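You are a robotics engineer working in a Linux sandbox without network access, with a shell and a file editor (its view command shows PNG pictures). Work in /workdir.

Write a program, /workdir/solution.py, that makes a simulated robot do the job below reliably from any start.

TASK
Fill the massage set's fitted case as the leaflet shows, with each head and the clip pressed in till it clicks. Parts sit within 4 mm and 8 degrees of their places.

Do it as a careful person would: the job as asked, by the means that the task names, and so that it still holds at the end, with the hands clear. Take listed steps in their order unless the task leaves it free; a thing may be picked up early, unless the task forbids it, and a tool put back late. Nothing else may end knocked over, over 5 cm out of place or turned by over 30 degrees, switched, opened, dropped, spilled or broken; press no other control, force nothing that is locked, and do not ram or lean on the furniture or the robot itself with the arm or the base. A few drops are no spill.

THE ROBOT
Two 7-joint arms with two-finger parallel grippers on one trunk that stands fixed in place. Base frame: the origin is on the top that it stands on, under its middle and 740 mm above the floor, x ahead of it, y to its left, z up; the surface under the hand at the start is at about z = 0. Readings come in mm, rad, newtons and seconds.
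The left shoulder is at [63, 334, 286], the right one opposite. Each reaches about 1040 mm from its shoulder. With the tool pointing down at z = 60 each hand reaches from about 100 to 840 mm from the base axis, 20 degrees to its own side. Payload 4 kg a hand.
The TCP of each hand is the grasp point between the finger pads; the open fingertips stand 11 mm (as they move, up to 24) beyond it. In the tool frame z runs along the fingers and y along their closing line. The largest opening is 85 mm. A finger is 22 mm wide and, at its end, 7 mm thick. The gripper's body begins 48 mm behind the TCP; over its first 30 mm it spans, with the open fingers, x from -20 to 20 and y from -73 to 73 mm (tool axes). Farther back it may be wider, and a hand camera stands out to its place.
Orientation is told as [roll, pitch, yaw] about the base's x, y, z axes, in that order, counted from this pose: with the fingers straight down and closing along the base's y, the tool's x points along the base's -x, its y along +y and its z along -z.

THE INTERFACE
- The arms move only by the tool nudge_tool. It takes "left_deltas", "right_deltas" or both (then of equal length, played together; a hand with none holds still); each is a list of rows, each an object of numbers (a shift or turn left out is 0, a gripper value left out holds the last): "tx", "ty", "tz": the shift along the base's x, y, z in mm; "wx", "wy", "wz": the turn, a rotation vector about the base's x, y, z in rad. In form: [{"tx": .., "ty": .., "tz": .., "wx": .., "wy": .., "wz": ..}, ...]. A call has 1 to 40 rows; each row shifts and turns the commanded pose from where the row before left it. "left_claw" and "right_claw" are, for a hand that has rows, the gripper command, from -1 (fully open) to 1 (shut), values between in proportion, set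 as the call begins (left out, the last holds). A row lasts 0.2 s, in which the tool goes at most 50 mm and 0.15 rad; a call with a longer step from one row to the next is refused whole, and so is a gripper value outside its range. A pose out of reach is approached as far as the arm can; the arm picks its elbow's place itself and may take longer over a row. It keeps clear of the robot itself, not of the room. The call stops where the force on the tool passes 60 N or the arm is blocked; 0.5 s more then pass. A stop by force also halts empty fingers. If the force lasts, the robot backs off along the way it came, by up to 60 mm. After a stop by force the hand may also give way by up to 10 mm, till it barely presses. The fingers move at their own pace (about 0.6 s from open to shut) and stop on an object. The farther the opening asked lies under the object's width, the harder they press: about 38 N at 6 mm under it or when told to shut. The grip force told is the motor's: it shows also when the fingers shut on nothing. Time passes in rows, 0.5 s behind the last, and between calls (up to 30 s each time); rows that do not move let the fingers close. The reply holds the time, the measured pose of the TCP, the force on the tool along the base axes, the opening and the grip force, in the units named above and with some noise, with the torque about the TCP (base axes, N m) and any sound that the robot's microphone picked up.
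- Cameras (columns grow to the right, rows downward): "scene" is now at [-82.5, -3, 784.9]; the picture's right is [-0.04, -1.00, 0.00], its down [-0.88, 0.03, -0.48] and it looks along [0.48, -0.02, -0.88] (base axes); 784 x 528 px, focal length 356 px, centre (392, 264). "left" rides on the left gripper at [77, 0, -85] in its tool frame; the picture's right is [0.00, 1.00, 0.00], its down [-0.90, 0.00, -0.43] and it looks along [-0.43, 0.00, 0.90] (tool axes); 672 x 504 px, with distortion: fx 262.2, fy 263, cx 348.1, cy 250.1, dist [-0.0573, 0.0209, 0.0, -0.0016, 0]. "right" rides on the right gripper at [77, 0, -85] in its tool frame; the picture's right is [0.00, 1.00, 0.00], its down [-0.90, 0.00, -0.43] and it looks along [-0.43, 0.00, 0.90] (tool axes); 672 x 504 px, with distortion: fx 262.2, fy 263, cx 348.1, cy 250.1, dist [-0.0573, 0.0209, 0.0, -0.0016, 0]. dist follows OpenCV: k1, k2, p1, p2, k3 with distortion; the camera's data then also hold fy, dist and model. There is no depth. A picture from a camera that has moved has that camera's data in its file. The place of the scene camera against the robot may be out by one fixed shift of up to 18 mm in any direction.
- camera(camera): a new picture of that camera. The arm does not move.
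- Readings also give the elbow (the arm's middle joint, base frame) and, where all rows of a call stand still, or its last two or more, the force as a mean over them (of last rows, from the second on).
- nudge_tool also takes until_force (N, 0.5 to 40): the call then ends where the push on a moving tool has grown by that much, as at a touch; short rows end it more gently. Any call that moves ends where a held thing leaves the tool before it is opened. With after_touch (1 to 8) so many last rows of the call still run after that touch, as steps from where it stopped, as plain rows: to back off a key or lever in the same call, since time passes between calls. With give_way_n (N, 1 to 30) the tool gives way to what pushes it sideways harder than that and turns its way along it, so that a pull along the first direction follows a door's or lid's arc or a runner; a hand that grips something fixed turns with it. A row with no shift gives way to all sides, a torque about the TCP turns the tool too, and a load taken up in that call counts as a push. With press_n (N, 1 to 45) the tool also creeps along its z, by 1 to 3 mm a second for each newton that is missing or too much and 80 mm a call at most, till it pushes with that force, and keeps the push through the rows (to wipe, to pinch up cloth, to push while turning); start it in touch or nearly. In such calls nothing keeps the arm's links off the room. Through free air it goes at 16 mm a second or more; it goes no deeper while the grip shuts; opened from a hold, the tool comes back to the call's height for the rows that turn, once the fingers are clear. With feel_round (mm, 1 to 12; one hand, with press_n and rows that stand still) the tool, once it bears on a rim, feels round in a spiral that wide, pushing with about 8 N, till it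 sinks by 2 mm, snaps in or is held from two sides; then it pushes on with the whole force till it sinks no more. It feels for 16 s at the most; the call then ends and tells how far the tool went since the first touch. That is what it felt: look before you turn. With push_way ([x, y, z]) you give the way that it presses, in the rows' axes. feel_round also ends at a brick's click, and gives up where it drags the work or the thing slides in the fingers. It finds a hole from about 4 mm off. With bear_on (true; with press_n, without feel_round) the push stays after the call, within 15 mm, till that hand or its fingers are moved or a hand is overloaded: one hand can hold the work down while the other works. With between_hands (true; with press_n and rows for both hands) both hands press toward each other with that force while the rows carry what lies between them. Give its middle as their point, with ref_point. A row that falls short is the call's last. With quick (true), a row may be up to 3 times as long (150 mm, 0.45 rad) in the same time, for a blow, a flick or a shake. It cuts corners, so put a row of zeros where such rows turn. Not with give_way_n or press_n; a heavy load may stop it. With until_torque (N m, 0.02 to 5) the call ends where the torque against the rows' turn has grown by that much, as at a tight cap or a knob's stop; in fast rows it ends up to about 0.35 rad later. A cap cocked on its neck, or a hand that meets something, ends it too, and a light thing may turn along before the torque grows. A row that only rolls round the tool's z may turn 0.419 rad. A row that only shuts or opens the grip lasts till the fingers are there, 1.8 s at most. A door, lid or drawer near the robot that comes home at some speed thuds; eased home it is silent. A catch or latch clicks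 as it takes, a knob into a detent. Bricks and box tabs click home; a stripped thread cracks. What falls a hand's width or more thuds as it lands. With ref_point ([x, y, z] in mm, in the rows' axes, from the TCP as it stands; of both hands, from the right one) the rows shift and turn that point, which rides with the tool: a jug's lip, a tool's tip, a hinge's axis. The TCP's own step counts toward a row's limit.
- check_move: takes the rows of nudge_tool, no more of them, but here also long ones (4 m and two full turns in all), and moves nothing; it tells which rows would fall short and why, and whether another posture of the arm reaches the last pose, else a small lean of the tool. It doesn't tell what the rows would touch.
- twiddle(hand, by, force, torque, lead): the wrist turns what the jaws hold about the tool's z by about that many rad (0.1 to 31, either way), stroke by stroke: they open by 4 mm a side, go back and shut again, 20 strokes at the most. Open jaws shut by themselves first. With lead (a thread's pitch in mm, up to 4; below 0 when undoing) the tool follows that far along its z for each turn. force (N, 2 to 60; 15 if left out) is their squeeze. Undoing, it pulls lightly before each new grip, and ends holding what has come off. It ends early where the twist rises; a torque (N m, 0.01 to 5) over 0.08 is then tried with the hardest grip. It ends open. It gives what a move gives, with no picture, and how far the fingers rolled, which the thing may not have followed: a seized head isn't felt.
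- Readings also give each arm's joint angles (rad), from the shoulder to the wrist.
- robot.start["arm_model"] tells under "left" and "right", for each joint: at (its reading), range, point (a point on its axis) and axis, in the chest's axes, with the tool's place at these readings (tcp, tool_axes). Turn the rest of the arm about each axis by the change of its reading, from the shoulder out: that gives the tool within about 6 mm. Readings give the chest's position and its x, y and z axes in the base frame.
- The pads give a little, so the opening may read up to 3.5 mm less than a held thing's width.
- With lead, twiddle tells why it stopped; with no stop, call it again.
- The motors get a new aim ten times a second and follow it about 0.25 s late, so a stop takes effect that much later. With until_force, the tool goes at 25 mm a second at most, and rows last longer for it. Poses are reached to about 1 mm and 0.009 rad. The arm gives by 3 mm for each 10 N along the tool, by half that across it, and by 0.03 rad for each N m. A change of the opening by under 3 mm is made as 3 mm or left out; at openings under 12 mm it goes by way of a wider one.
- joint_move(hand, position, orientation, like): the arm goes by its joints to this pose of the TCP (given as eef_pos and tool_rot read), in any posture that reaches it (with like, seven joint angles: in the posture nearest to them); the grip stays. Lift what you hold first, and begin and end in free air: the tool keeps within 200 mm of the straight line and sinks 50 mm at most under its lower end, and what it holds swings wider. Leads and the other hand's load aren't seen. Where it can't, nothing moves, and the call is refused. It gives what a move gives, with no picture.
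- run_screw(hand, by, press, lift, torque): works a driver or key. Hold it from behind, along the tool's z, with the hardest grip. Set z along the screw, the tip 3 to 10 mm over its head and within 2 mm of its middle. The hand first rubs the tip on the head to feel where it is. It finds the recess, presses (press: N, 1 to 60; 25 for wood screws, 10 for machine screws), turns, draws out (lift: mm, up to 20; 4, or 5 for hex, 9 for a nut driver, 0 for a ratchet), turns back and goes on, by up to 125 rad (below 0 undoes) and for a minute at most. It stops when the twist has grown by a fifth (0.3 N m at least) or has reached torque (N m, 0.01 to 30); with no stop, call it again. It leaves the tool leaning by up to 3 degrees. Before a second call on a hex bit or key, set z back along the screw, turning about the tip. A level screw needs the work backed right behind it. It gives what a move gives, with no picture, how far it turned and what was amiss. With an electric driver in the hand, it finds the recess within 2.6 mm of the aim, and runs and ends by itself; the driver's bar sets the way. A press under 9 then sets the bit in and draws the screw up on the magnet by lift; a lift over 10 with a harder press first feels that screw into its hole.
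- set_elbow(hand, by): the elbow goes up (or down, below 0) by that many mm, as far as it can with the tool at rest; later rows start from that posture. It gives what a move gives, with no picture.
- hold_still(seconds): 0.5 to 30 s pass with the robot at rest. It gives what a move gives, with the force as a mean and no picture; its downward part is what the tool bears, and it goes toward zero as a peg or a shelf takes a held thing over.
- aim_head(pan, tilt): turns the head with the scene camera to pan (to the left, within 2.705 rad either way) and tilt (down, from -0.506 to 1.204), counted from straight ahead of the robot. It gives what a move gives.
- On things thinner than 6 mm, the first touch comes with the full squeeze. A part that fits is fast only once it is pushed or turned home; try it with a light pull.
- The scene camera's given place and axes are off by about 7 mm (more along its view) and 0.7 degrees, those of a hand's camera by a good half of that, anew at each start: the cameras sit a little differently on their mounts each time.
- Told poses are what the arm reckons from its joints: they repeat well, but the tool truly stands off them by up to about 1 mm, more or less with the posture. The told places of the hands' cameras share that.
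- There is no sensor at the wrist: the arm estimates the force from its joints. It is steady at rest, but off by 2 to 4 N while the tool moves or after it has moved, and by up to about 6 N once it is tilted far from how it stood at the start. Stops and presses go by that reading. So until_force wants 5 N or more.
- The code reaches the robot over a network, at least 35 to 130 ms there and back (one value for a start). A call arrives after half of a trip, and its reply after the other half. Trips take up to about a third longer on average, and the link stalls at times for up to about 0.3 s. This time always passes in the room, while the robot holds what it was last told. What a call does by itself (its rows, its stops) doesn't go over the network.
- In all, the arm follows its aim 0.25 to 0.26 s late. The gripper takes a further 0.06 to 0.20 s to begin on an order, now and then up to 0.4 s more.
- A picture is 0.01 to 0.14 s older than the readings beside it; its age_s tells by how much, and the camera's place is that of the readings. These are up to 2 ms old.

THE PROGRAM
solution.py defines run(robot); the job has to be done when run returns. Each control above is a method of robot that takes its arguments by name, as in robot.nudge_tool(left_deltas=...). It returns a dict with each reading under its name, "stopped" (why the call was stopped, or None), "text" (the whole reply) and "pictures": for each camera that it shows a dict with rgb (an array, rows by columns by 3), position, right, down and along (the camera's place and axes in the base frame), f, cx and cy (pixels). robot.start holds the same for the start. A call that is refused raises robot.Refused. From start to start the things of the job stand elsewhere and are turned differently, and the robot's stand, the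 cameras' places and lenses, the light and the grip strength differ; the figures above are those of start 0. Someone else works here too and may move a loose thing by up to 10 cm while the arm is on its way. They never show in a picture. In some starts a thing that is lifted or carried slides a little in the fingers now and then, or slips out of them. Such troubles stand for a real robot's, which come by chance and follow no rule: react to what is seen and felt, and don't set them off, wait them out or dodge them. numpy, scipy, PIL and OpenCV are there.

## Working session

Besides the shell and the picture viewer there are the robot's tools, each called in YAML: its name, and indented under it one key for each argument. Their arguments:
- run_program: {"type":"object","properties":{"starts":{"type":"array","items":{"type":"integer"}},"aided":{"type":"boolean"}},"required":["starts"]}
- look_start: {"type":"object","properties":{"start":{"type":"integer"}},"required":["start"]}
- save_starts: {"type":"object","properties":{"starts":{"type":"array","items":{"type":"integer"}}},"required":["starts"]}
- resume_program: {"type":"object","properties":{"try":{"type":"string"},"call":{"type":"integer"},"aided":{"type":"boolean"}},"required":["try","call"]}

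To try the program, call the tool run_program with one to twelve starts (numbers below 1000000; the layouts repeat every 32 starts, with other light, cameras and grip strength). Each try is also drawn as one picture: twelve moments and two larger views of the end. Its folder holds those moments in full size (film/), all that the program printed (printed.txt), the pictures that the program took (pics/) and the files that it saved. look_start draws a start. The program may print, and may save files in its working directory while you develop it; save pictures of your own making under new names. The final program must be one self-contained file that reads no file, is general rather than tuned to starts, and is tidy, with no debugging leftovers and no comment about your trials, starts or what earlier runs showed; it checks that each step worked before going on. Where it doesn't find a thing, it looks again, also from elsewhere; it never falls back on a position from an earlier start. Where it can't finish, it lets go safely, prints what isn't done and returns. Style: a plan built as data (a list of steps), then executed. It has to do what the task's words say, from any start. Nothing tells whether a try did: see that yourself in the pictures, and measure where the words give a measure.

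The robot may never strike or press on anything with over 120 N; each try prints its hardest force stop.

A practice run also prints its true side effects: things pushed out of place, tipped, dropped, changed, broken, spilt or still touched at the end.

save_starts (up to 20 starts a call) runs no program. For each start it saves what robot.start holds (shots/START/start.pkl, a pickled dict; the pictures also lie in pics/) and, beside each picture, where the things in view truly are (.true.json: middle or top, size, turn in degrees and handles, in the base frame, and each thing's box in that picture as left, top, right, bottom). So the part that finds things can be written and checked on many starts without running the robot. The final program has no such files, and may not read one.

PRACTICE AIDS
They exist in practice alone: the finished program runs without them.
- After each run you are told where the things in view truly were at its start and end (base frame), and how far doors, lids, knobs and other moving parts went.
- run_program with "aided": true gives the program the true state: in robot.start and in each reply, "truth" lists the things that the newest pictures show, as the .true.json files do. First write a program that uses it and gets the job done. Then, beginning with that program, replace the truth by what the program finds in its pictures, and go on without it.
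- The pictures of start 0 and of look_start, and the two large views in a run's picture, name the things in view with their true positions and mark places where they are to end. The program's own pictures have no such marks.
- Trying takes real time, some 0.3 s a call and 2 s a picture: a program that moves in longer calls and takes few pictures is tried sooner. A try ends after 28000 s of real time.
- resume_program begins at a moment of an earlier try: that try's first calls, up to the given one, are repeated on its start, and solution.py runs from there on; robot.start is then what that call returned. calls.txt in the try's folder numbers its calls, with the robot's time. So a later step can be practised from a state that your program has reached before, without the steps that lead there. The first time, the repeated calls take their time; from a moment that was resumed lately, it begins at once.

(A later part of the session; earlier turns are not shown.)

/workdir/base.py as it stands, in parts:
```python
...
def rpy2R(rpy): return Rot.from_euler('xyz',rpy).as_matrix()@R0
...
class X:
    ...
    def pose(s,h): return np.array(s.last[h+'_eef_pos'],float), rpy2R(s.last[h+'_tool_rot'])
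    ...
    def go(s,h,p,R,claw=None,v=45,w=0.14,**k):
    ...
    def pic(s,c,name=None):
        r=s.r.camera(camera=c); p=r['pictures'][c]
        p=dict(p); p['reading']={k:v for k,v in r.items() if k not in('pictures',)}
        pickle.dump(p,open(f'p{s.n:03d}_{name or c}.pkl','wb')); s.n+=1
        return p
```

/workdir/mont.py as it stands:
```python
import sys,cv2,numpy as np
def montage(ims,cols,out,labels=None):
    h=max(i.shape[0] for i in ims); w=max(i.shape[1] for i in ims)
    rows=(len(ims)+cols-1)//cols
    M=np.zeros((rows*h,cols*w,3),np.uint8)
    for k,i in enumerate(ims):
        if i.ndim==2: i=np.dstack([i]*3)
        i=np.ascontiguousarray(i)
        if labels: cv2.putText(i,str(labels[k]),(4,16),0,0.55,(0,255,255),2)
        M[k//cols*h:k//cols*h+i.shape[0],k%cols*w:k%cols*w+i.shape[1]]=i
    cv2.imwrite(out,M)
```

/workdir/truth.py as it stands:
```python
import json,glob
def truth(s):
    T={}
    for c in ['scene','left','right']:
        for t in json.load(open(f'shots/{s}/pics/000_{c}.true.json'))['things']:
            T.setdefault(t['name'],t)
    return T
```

run_program:
  starts: [1]
  aided: true

```text
start 1: the program ran to its end; ended at 25 s after 24 calls; force stops 0; side effects: none; picture: runs/004_start1/film.png
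truly, at the start (base frame, mm): fitted case middle [370.0, 70.0, 15.0], turned -90.0 degrees; display massage gun middle [566.0, 426.0, 24.0], turned 125.0 degrees; battery pack middle [347.0, 408.0, 18.0], turned 177.0 degrees; charger middle [195.0, -405.0, 32.0], turned -170.0 degrees; oil bottle middle [587.0, -310.0, 38.0], turned -146.0 degrees; ball head middle [427.0, -271.0, 16.0], turned -74.0 degrees; flat head middle [286.0, -222.0, 15.0], turned -42.0 degrees; bullet head middle [463.0, -180.0, 12.0], turned -36.0 degrees; fork head middle [323.0, -397.0, 10.0], turned -124.0 degrees; cushion head middle [500.0, -352.0, 18.0], turned -54.0 degrees; wedge head middle [98.0, -146.0, 11.0], turned 48.0 degrees; dome head middle [156.0, -4.0, 14.0], turned -116.0 degrees; holding clip middle [115.0, 160.0, 10.0], turned -109.0 degrees; leaflet middle [649.0, 18.0, 133.0], turned -90.0 degrees; bulb cage middle [365.0, -475.0, 38.0], turned -90.0 degrees; bulb cage middle [365.0, -565.0, 38.0], turned -90.0 degrees
truly, at the end (base frame, mm): fitted case middle [370.0, 70.0, 15.0], turned -90.0 degrees; display massage gun middle [566.0, 426.0, 24.0], turned 125.0 degrees; battery pack middle [347.0, 408.0, 18.0], turned 177.0 degrees; charger middle [195.0, -405.0, 32.0], turned -170.0 degrees; oil bottle middle [587.0, -310.0, 38.0], turned -146.0 degrees; ball head middle [427.0, -271.0, 16.0], turned -74.0 degrees; flat head middle [286.0, -222.0, 15.0], turned -42.0 degrees; bullet head middle [463.0, -180.0, 12.0], turned -36.0 degrees; fork head middle [323.0, -397.0, 10.0], turned -124.0 degrees; cushion head middle [500.0, -352.0, 18.0], turned -54.0 degrees; wedge head middle [98.0, -146.0, 11.0], turned 48.0 degrees; dome head middle [156.0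, -4.0, 14.0], turned -116.0 degrees; holding clip middle [115.0, 160.0, 10.0], turned -109.0 degrees; leaflet middle [649.0, 18.0, 133.0], turned -90.0 degrees; bulb cage middle [365.0, -475.0, 38.0], turned -90.0 degrees; bulb cage middle [365.0, -565.0, 38.0], turned -90.0 degrees
l_rot: [0.002, -0.005, 0.0]
left_force: [0.3, -0.3, 0.8]
left_moment: [0.15, -0.04, 0.1]
left_finger_gap: 85.3
left_grasp_force: 0.0
left_joint angles: [0.401, 0.412, -0.536, 1.325, 0.211, 1.459, 2.218]
left_elbow: [215.1, 270.9, 673.0]
right_eef_pos: [459.6, -432.8, 330.4]
right_tool_rot: [-0.002, 0.0, 0.0]
right_force: [0.0, 0.0, 0.0]
right_moment: [0.0, 0.01, 0.0]
right_finger_gap: 85.3
right_grasp_force: 0.0
right_joint angles: [0.565, 0.396, 1.208, 1.522, -0.37, 1.478, -2.492]
right_elbow: [207.0, -247.9, 672.2]
left joints allow a turn about the tool's z of: [1.571, -6.283]
chest position: [0.0, -0.1, 285.7]
chest axes: [[1.0, 0.0, 0.0], [0.0, 1.0, 0.0], [0.0, 0.0, 1.0]]
head pan, tilt: [-0.052, 1.082] dict_keys(['stopped', 'text', 'clock', 'left_eef_pos', 'left_tool_rot', 'left_force', 'left_moment', 'left_finger_gap', 'left_grasp_force', 'left_joint angles', 'left_elbow', 'right_eef_pos', 'right_tool_rot', 'right_force', 'right_moment', 'right_finger_gap', 'right_grasp_force', 'right_joint angles', 'right_elbow', "left joints allow a turn about the tool's z of", 'chest position', 'chest axes', 'head pan, tilt', 'truth', 'pictures']) dict_keys([])
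go left [476.   18.  267.1] err [-0.2  0.1  0.2] [0.    0.007 0.   ] F [0.3, 0.5, 0.0] gap 85.3 None t 3.1
go left [641.3 153.  261.3] err [ 1.1  0.3 -0.1] [ 0.002  0.002 -0.003] F [-1.2, 0.8, 0.3] gap 85.3 None t 4.9
go left [641.3  18.  261.3] err [-1.1 -0.4 -0. ] [-0.002 -0.005  0.003] F [0.5, 0.7, 1.0] gap 85.3 None t 6.7
go left [ 641.3 -117.   261.3] err [ 0.6  0.2 -0. ] [ 0.002 -0.002 -0.001] F [-1.1, 0.7, 0.4] gap 85.3 None t 8.9
go left [602.7 153.  185.7] err [-0.2 -0.1  0.9] [-0.002  0.001 -0.003] F [0.4, 1.4, 0.5] gap 85.3 None t 11.1
go left [602.7  18.  185.7] err [-0.2 -0.9 -1.2] [ 0.002  0.003 -0.003] F [-1.2, 1.0, 0.2] gap 85.3 None t 12.6
go left [ 602.7 -117.   185.7] err [0.7 0.6 0.2] [ 0.002 -0.002  0.011] F [-0.6, 0.7, 0.9] gap 85.3 None t 14.0
go left [566.4 153.  114.5] err [-0.7  0.3  0.2] [-0.002 -0.002 -0.005] F [-0.5, -1.0, -0.9] gap 85.3 None t 17.1
go left [566.4  18.  114.5] err [-0.2 -0.8 -0.8] [-0.    -0.002 -0.002] F [0.0, -0.5, 0.9] gap 85.3 None t 18.8
go left [ 566.4 -117.   114.5] err [0.2 0.4 0.9] [ 0.002  0.001 -0.001] F [0.0, 0.2, 0.8] gap 85.3 None t 20.2
go left [400  18 330] err [-0.1  0.1  0.3] [-0.002  0.     0.   ] F [0.8, -0.4, 1.3] gap 85.3 None t 22.6
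go left [430  70 200] err [ 0.3 -0.5 -0.4] [-0.    -0.001 -0.002] F [-0.6, -0.8, 0.8] gap 85.3 None t 24.8
```

```bash
cd /workdir; ls -R runs/004_start1 | head -80; cat runs/004_start1/calls.txt | head; python3 -c "
from mont import *
import pickle,glob
fs=sorted(glob.glob('runs/004_start1/**/p0*.pkl',recursive=True))
ims=[pickle.load(open(f,'rb'))['rgb'][::-1,::-1,::-1] for f in fs]
cv2.imwrite('tmp/a.png',cv2.resize(ims[0],None,fx=2,fy=2,interpolation=cv2.INTER_CUBIC))
montage([cv2.resize(i[170:470,130:520],None,fx=1.6,fy=1.6,interpolation=cv2.INTER_CUBIC) for i in ims[1:10]],3,'tmp/b.png')
cv2.imwrite('tmp/c.png',cv2.resize(ims[10],None,fx=2,fy=2,interpolation=cv2.INTER_CUBIC))
"
```

```text
runs/004_start1:
calls.txt
film
film.png
p000_left.pkl
p001_left.pkl
p002_left.pkl
p003_left.pkl
p004_left.pkl
p005_left.pkl
p006_left.pkl
p007_left.pkl
p008_left.pkl
p009_left.pkl
p010_left.pkl
pics
printed.txt
solution.py

runs/004_start1/film:
00_0s.png
01_0s.png
02_5s.png
03_5s.png
04_11s.png
05_11s.png
06_17s.png
07_17s.png
08_23s.png
09_23s.png
10_25s.png
11_25s.png

runs/004_start1/pics:
000_left.json
000_left.png
000_right.json
000_right.png
000_scene.json
000_scene.png
003_left.json
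003_left.png
005_left.json
005_left.png
008_left.json
008_left.png
010_left.json
010_left.png
013_left.json
013_left.png
015_left.json
015_left.png
017_left.json
017_left.png
020_left.json
020_left.png
022_left.json
022_left.png
024_left.json
024_left.png
028_left.json
028_left.png
1 1.4 s nudge_tool
2 3.1 s nudge_tool
3 3.2 s camera
4 4.9 s nudge_tool
5 5.1 s camera
6 6.7 s nudge_tool
7 6.9 s camera
8 8.9 s nudge_tool
9 9.0 s camera
10 11.1 s nudge_tool
```

View /workdir/tmp/b.png

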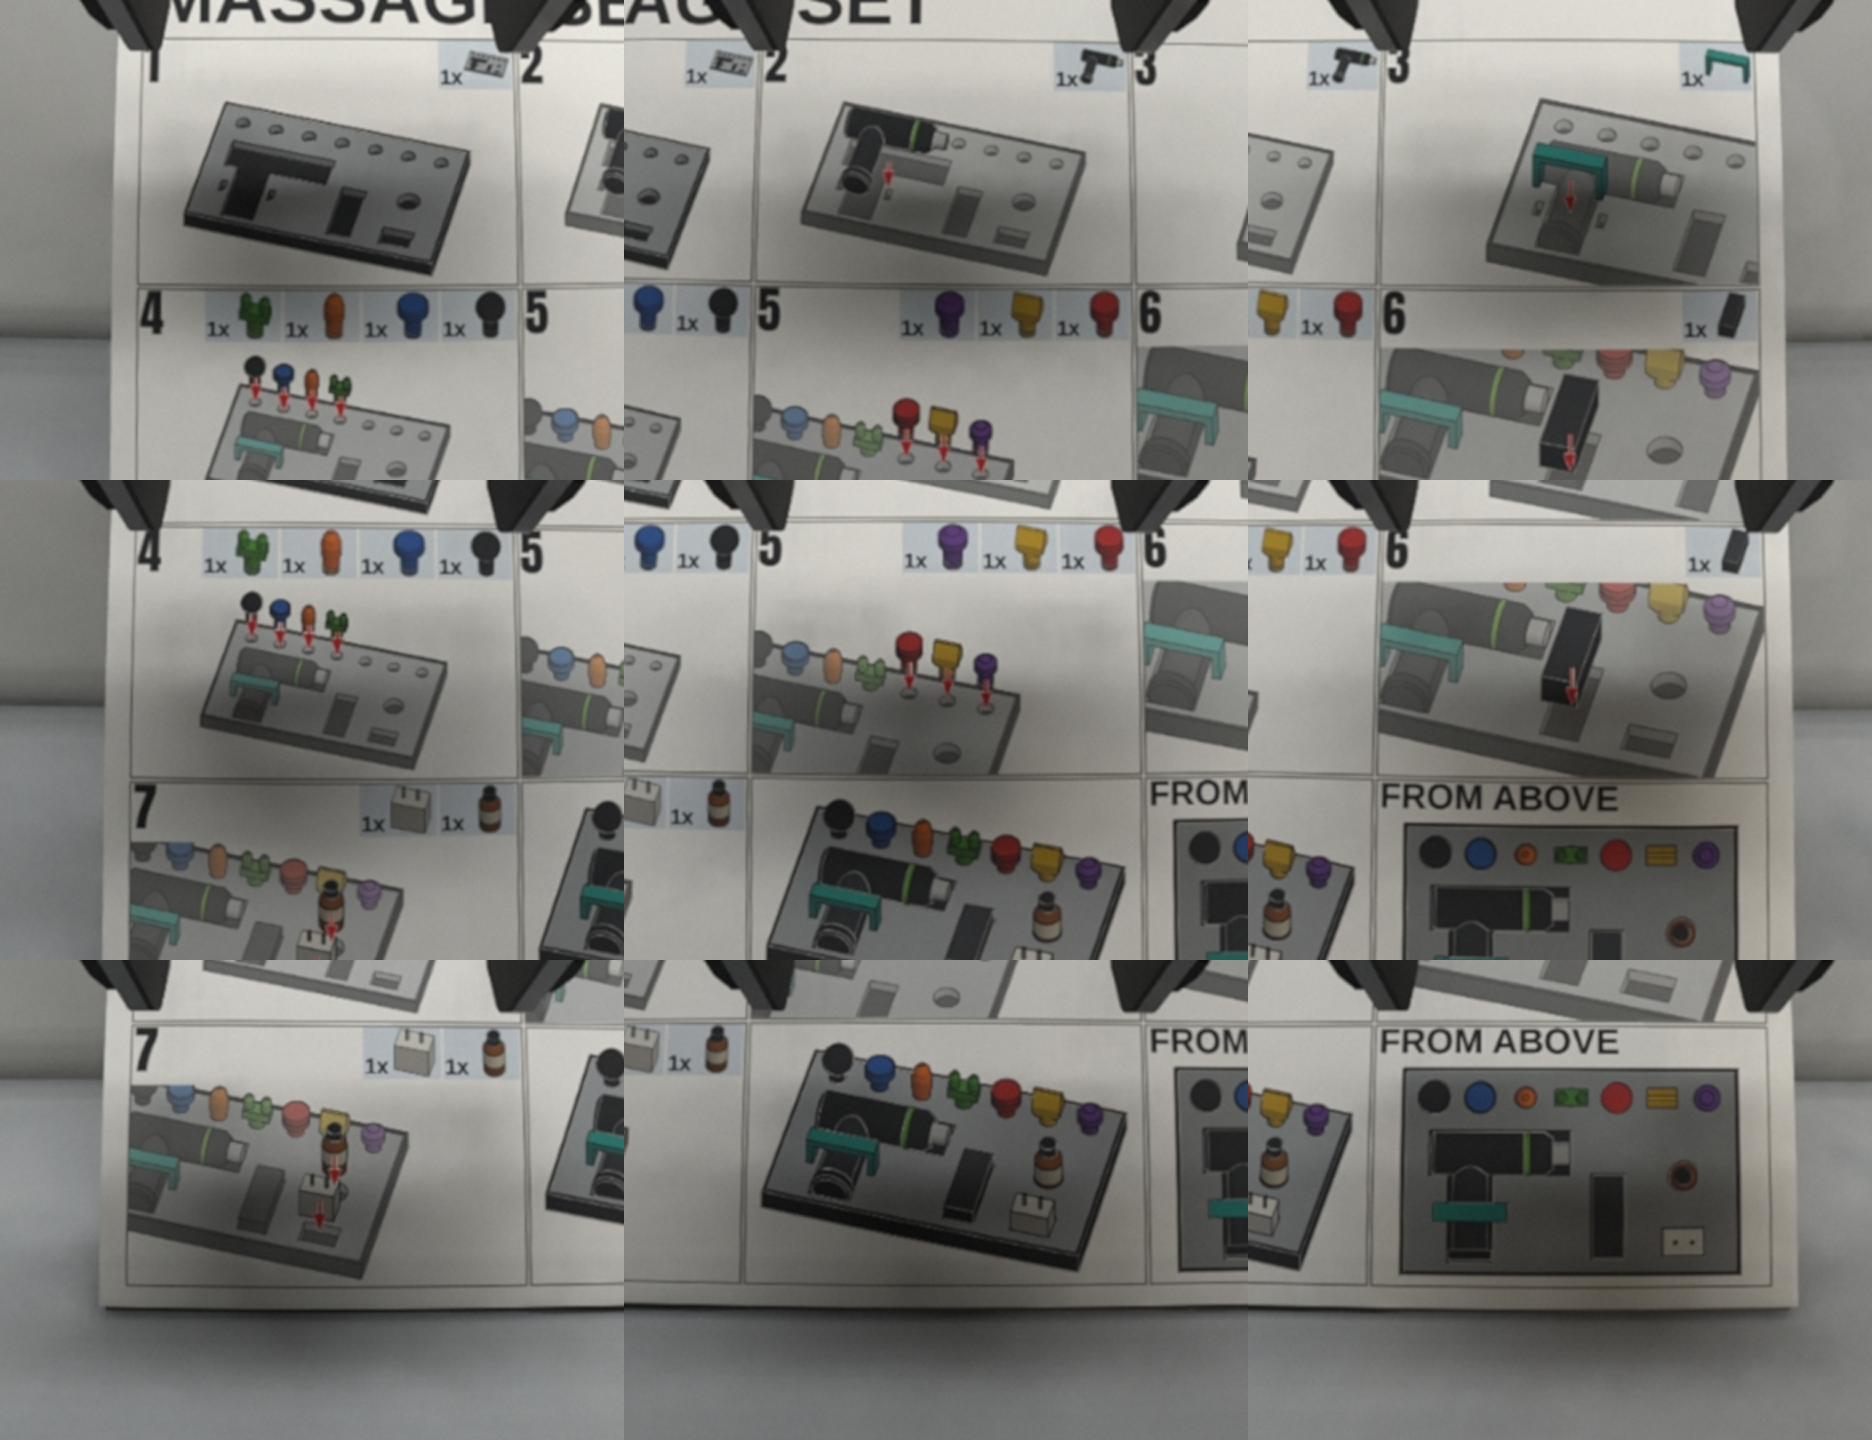

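View /workdir/tmp/c.png

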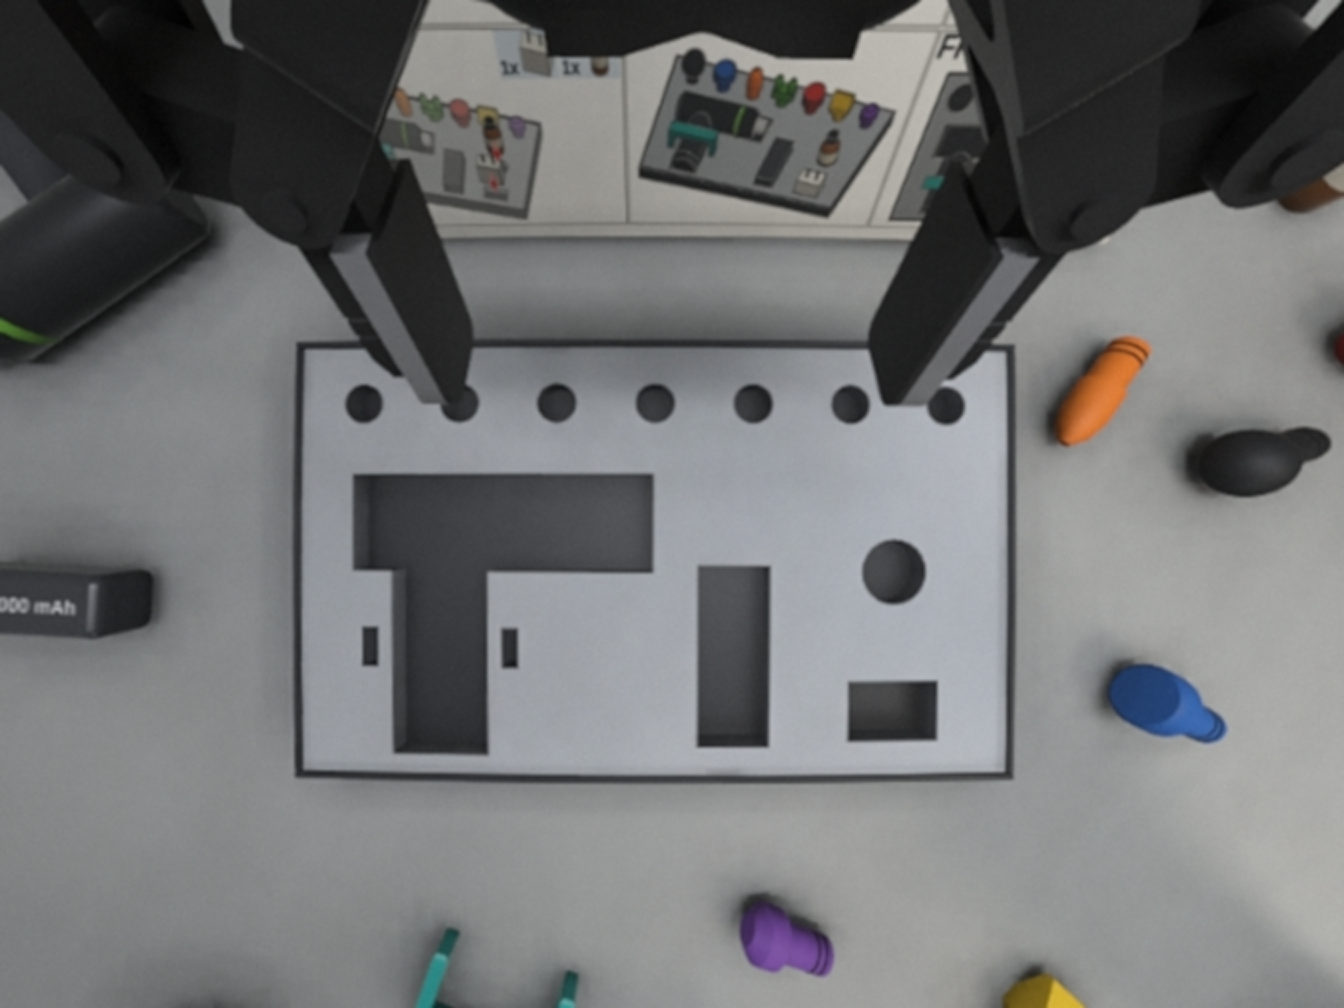

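```bash
cd /workdir
cat > exp2.py <<'E'
def run(robot):
    x=X(robot)
    T={t['name']:t for t in robot.start['truth']}
    print(robot.start['truth'][0])
    x.go('left',[400,350,330],rpy2R([0,0,0]))
    for pan,tilt in ((0,1.204),(0.9,0.9),(-0.9,0.9),(0,0.4),(1.8,0.7)):
        robot.aim_head(pan=pan,tilt=tilt); x.pic('scene')
    def view(h,c,d,yaw,pitch,name):
        R=Rot.from_euler('z',np.radians(yaw)).as_matrix()@rpy2R([0,np.radians(pitch),0])
        al=R@np.array([-.43,0,.903]); dn=R@np.array([-.903,0,-.43])
        cam=np.array(c)-al*d+dn*d*0.15
        x.go(h,cam-R@np.array([77,0,-85.]),R)
        x.pic(h,name)
    for n in ['ball head','bullet head','flat head','cushion head','fork head','wedge head','dome head','charger','oil bottle']:
        c=T[n]['centre']
        d=200 if n in('charger','oil bottle','fork head','cushion head') else 170
        p,R=x.pose('right'); x.go('right',[p[0],p[1],200],R)
        if n=='wedge head':
            x.go('right',[300,-100,200],R)
        view('right',c,d,0 if c[0]>200 else 60,25.4 if c[0]>200 else 15,n.split()[0])
    x.go('right',[350,-100,250],rpy2R([0,0,0]))
    x.go('right',[400,-400,300],rpy2R([0,0,0]))
    for n in ['display massage gun','battery pack','holding clip']:
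        c=T[n]['centre']
        p,R=x.pose('left'); x.go('left',[p[0],p[1],200],R)
        view('left',c,200,0 if c[0]>200 else -40,25.4,n.split()[-1])
E
cat base.py exp2.py > solution.py
```

```text
(no output)
```

run_program:
  starts: [1]
  aided: true

```text
start 1: the program ran to its end; ended at 71 s after 50 calls; force stops 0; side effects: none; picture: runs/005_start1/film.png
truly, at the start (base frame, mm): fitted case middle [370.0, 70.0, 15.0], turned -90.0 degrees; display massage gun middle [566.0, 426.0, 24.0], turned 125.0 degrees; battery pack middle [347.0, 408.0, 18.0], turned 177.0 degrees; charger middle [195.0, -405.0, 32.0], turned -170.0 degrees; oil bottle middle [587.0, -310.0, 38.0], turned -146.0 degrees; ball head middle [427.0, -271.0, 16.0], turned -74.0 degrees; flat head middle [286.0, -222.0, 15.0], turned -42.0 degrees; bullet head middle [463.0, -180.0, 12.0], turned -36.0 degrees; fork head middle [323.0, -397.0, 10.0], turned -124.0 degrees; cushion head middle [500.0, -352.0, 18.0], turned -54.0 degrees; wedge head middle [98.0, -146.0, 11.0], turned 48.0 degrees; dome head middle [156.0, -4.0, 14.0], turned -116.0 degrees; holding clip middle [115.0, 160.0, 10.0], turned -109.0 degrees; leaflet middle [649.0, 18.0, 133.0], turned -90.0 degrees; bulb cage middle [365.0, -475.0, 38.0], turned -90.0 degrees; bulb cage middle [365.0, -565.0, 38.0], turned -90.0 degrees
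truly, at the end (base frame, mm): fitted case middle [370.0, 70.0, 15.0], turned -90.0 degrees; battery pack middle [347.0, 408.0, 18.0], turned 177.0 degrees; charger middle [195.0, -405.0, 32.0], turned -170.0 degrees; oil bottle middle [587.0, -310.0, 38.0], turned -146.0 degrees; ball head middle [427.0, -271.0, 16.0], turned -74.0 degrees; flat head middle [286.0, -222.0, 15.0], turned -42.0 degrees; bullet head middle [463.0, -180.0, 12.0], turned -36.0 degrees; fork head middle [323.0, -397.0, 10.0], turned -124.0 degrees; cushion head middle [500.0, -352.0, 18.0], turned -54.0 degrees; wedge head middle [98.0, -146.0, 11.0], turned 48.0 degrees; dome head middle [156.0, -4.0, 14.0], turned -116.0 degrees; holding clip middle [115.0, 160.0, 10.0], turned -109.0 degrees; bulb cage middle [365.0, -475.0, 38.0], turned -90.0 degrees; bulb cage middle [365.0, -565.0, 38.0], turned -90.0 degrees; pink shade middle [265.0, -475.0, 9.0], turned -90.0 degrees; bulb cage middle [465.0, -620.0, 38.0], turned -90.0 degrees
None t 26.9
go right [ 562.9 -352.   108.3] err [ 0.3 -0.1  0.8] [ 0. -0.  0.] F [-0.8, 2.1, -2.4] gap 85.3 None t 29.7
go right [ 563.2 -352.1  200. ] err [-0.3  0.  -1.3] [0.    0.002 0.   ] F [3.4, 1.7, -0.5] gap 85.3 None t 31.8
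go right [ 385.9 -397.   100.3] err [ 0.4  0.  -0.4] [ 0. -0.  0.] F [0.4, 0.5, -0.1] gap 85.3 None t 34.3
go right [ 386.3 -397.   200. ] err [-0.2 -0.3  0.7] [ 0.    -0.003  0.   ] F [1.9, -0.2, 0.2] gap 85.3 None t 35.7
go right [ 300 -100  200] err [0.3 0.3 0.4] [-0.003 -0.002  0.001] F [2.1, -0.5, 0.0] gap 85.3 None t 37.9
go right [ 121.3 -105.7   80.8] err [-0.1 -0.  -0.8] [-0.004  0.008  0.   ] F [1.4, 1.5, 1.1] gap 85.3 None t 40.1
go right [ 121.2 -105.7  200. ] err [-0.6 -0.3  0.2] [ 0.007  0.    -0.005] F [0.8, 1.0, 0.4] gap 85.3 None t 41.5
go right [179.3  36.3  83.8] err [ 0.9  0.4 -0.3] [-0.005  0.001  0.   ] F [0.2, 0.6, -1.6] gap 85.3 None t 43.4
go right [180.2  36.7 200. ] err [-0.7  0.4  0. ] [ 0.002 -0.001 -0.   ] F [2.2, 1.8, -1.5] gap 85.3 None t 44.9
go right [ 217.8 -365.5  132.1] err [-0.3 -0.1 -0. ] [-0.005  0.001  0.   ] F [1.9, -0.2, -1.3] gap 85.3 None t 49.1
go right [ 217.5 -365.6  200. ] err [-0.2  0.1  0.2] [ 0.002 -0.005  0.001] F [3.2, 1.3, -0.4] gap 85.3 None t 50.2
go right [ 649.9 -310.   128.3] err [-69.4  -7.9  13. ] [ 0.016 -0.017  0.164] F [1.4, -0.7, 0.6] gap 85.3 stopped in row 10 (right hand): the arm was blocked (hand on something outside); the commanded pose is now the measured one t 53.2
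go right [ 350 -100  250] err [-0.6  0.3  0. ] [ 0.     0.    -0.002] F [3.2, 1.7, -1.9] gap 85.3 None t 55.9
go right [ 400 -400  300] err [-0.2  0.2 -0.1] [-0.002  0.007  0.   ] F [2.8, 2.2, 0.2] gap 85.3 None t 58.6
go left [400.6 350.3 200. ] err [-0.4 -0.1 -0.2] [ 0.     0.004 -0.001] F [-0.1, -0.2, 1.5] gap 85.3 None t 59.9
go left [628.9 426.  114.3] err [-50.  -11.4  14. ] [-0.005 -0.056 -0.007] F [0.9, -1.2, 0.3] gap 85.3 stopped in row 6 (left hand): the arm was blocked (forearm on something outside); the commanded pose is now the measured one t 62.9
go left [578.9 414.6 200. ] err [0.1 0.1 0. ] [-0.    -0.001 -0.   ] F [1.1, -1.4, 1.4] gap 85.3 None t 64.1
go left [409.9 408.  108.3] err [-0.5  0.2  0.8] [-0.002 -0.    -0.004] F [-0.3, -0.7, 0.4] gap 85.3 None t 65.7
go left [409.4 408.2 200. ] err [0.8 0.1 0.4] [-0.001 -0.003  0.002] F [-0.2, -1.9, 0.1] gap 85.3 None t 67.1
go left [163.2 119.6 100.3] err [ 1.   0.2 -0.9] [ 0.006 -0.     0.003] F [0.0, 0.0, 0.0] gap 85.3 None t 70.3
```

```bash
cd /workdir; cat > geo.py <<'E'
import numpy as np,cv2,pickle,glob
def load(f): return pickle.load(open(f,'rb'))
def Rc(p):
    R=np.array([p['right'],p['down'],p['along']],float).T
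    u,s,v=np.linalg.svd(R); return u@v
def KD(p): return np.array([[p['f'],0,p['cx']],[0,p.get('fy',p['f']),p['cy']],[0,0,1.]]),np.array(p.get('dist',np.zeros(5)),float)
def proj(p,P):
    P=np.asarray(P,float); Q=(P.reshape(-1,3)-p['position'])@Rc(p); K,D=KD(p)
    return cv2.projectPoints(Q,np.zeros(3),np.zeros(3),K,D)[0].reshape(P.shape[:-1]+(2,))
def unproj(p,uv,z):
    K,D=KD(p); n=cv2.undistortPoints(np.array(uv,float).reshape(-1,1,2),K,D).reshape(-1,2)
    d=np.c_[n,np.ones(len(n))]@Rc(p).T
    return p['position']+d*((z-p['position'][2])/d[:,2])[:,None]
def ortho(p,c,yaw,half,z,s):
    u=(np.arange(int(2*half[0]*s))+.5)/s-half[0]; v=half[1]-(np.arange(int(2*half[1]*s))+.5)/s
    U,V=np.meshgrid(u,v); ca,sa=np.cos(yaw),np.sin(yaw)
    P=np.dstack([c[0]+ca*U-sa*V,c[1]+sa*U+ca*V,U*0+z]); m=proj(p,P).astype(np.float32)
    return cv2.remap(p['rgb'],m[...,0],m[...,1],cv2.INTER_CUBIC)
E
python3 -c "
from mont import *
from geo import *
from truth import *
fs=sorted(glob.glob('runs/005_start1/p0*.pkl'))
P=[load(f) for f in fs]
montage([p['rgb'][...,::-1] for p in P[1:5]],2,'tmp/a.png')
T=truth(1)
ims=[]
for f,p in zip(fs[5:],P[5:]):
    n=f.split('_')[-1][:-4]
    t=[t for k,t in T.items() if n in k.split()][0]
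    h=(90,90) if n=='gun' else (55,55) if n in('pack','clip') else (45,45)
    im=ortho(p,t['centre'],np.radians(t['yaw']),h,t['centre'][2],450/2/h[0])
    ims.append((255*(im[...,::-1]/255.)**.7).astype(np.uint8))
montage(ims,4,'tmp/b.png')
"
```

```text
(no output)
```

View /workdir/tmp/a.png

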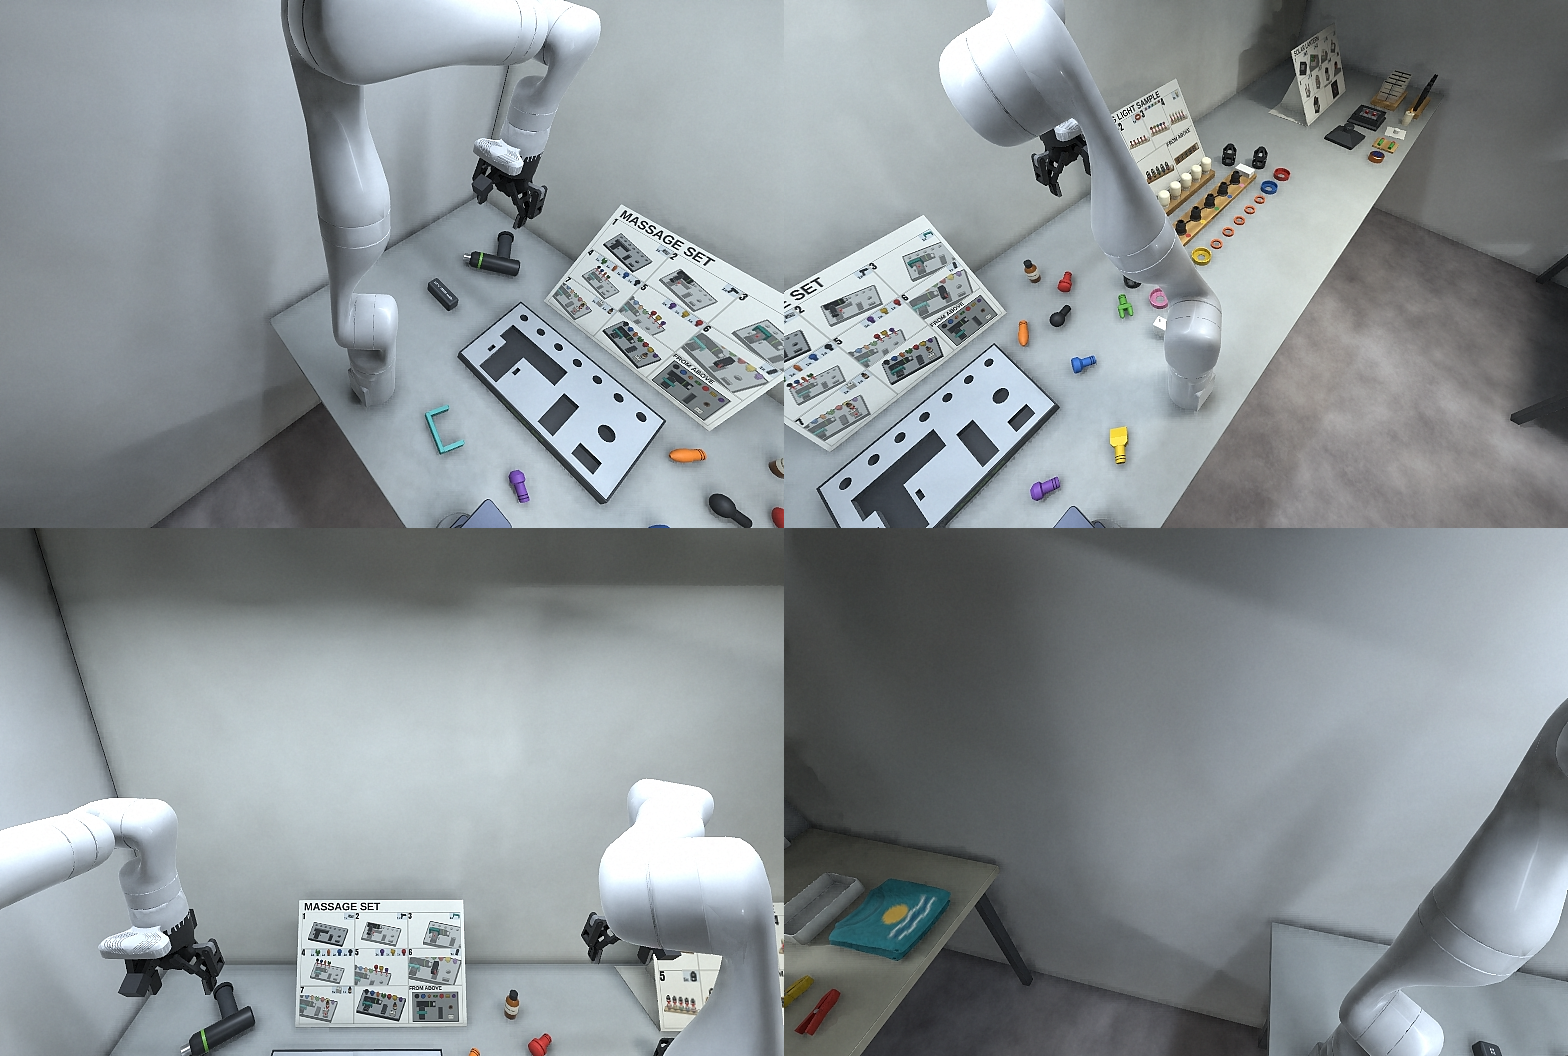

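View /workdir/tmp/b.png

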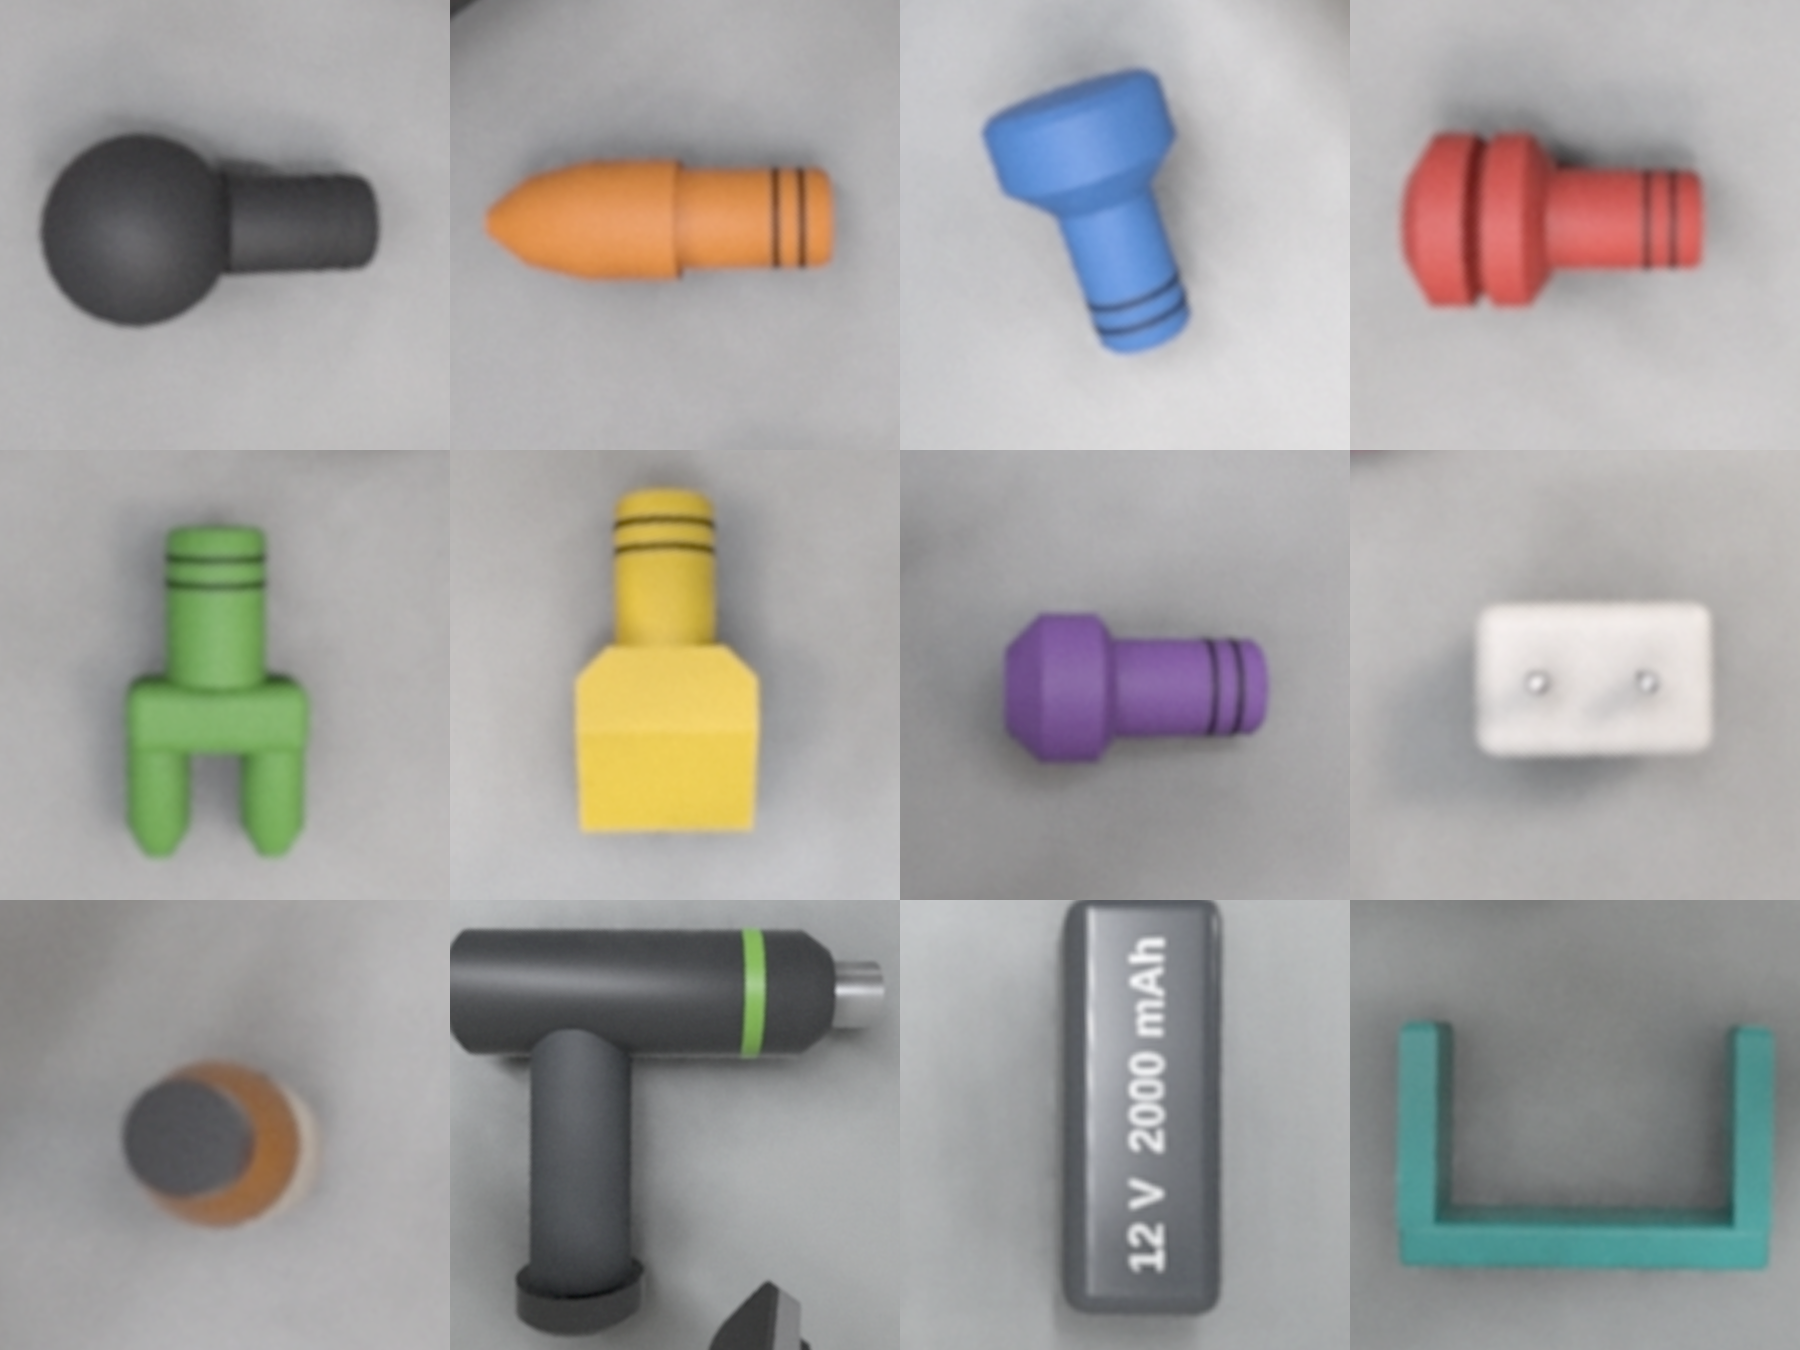

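```bash
cd /workdir; python3 -c "
from mont import *
from geo import *
from truth import *
ims=[]
for s in (0,1,4,7,8,14):
    p=load(f'shots/{s}/start.pkl')['pictures']['scene']
    im=ortho(p,(350,0),-np.pi/2,(1000,550),0,0.4)[...,::-1].copy()
    for y in range(-900,1000,100): cv2.line(im,(int((1000-y)*.4),0),(int((1000-y)*.4),12),(0,0,255),1); cv2.putText(im,str(y//100),(int((1000-y)*.4)-5,26),0,.4,(0,0,255),1)
    for x in range(-100,900,100): cv2.line(im,(0,int((900-x)*.4)),(12,int((900-x)*.4)),(0,0,255),1); cv2.putText(im,str(x//100),(14,int((900-x)*.4)+4),0,.4,(0,0,255),1)
    ims.append(im)
montage(ims,2,'tmp/a.png')
p=load('runs/004_start1/p010_left.pkl')
im=ortho(p,(370,70),-np.pi/2,(200,125),30,4)[...,::-1].copy()
cv2.imwrite('tmp/b.png',im)
for s in range(22):
    T=[t['centre'] for c in ['scene','right'] for t in __import__('json').load(open(f'shots/{s}/pics/000_{c}.true.json'))['things'] if t['name']=='pink shade']
    print(s,T[:1],max(t['centre'][1] for t in truth(s).values()))
"
```

```text
0 [[265.0, -675.0, 9.0]] 350.0
1 [] 426.0
2 [] 477.0
3 [[265.0, -375.0, 9.0]] 612.0
4 [[265.0, -375.0, 9.0]] 612.0
5 [] 596.0
6 [] 611.0
7 [] 187.0
8 [[215.0, -325.0, 9.0]] 593.0
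9 [[265.0, -425.0, 9.0]] 569.0
10 [] 544.0
11 [] 468.0
12 [] 494.0
13 [] 442.0
14 [] 608.0
15 [] 608.0
16 [] 486.0
17 [] 460.0
18 [] 558.0
19 [[265.0, -375.0, 9.0]] 553.0
20 [[265.0, -575.0, 9.0]] 416.0
21 [] 450.0
```

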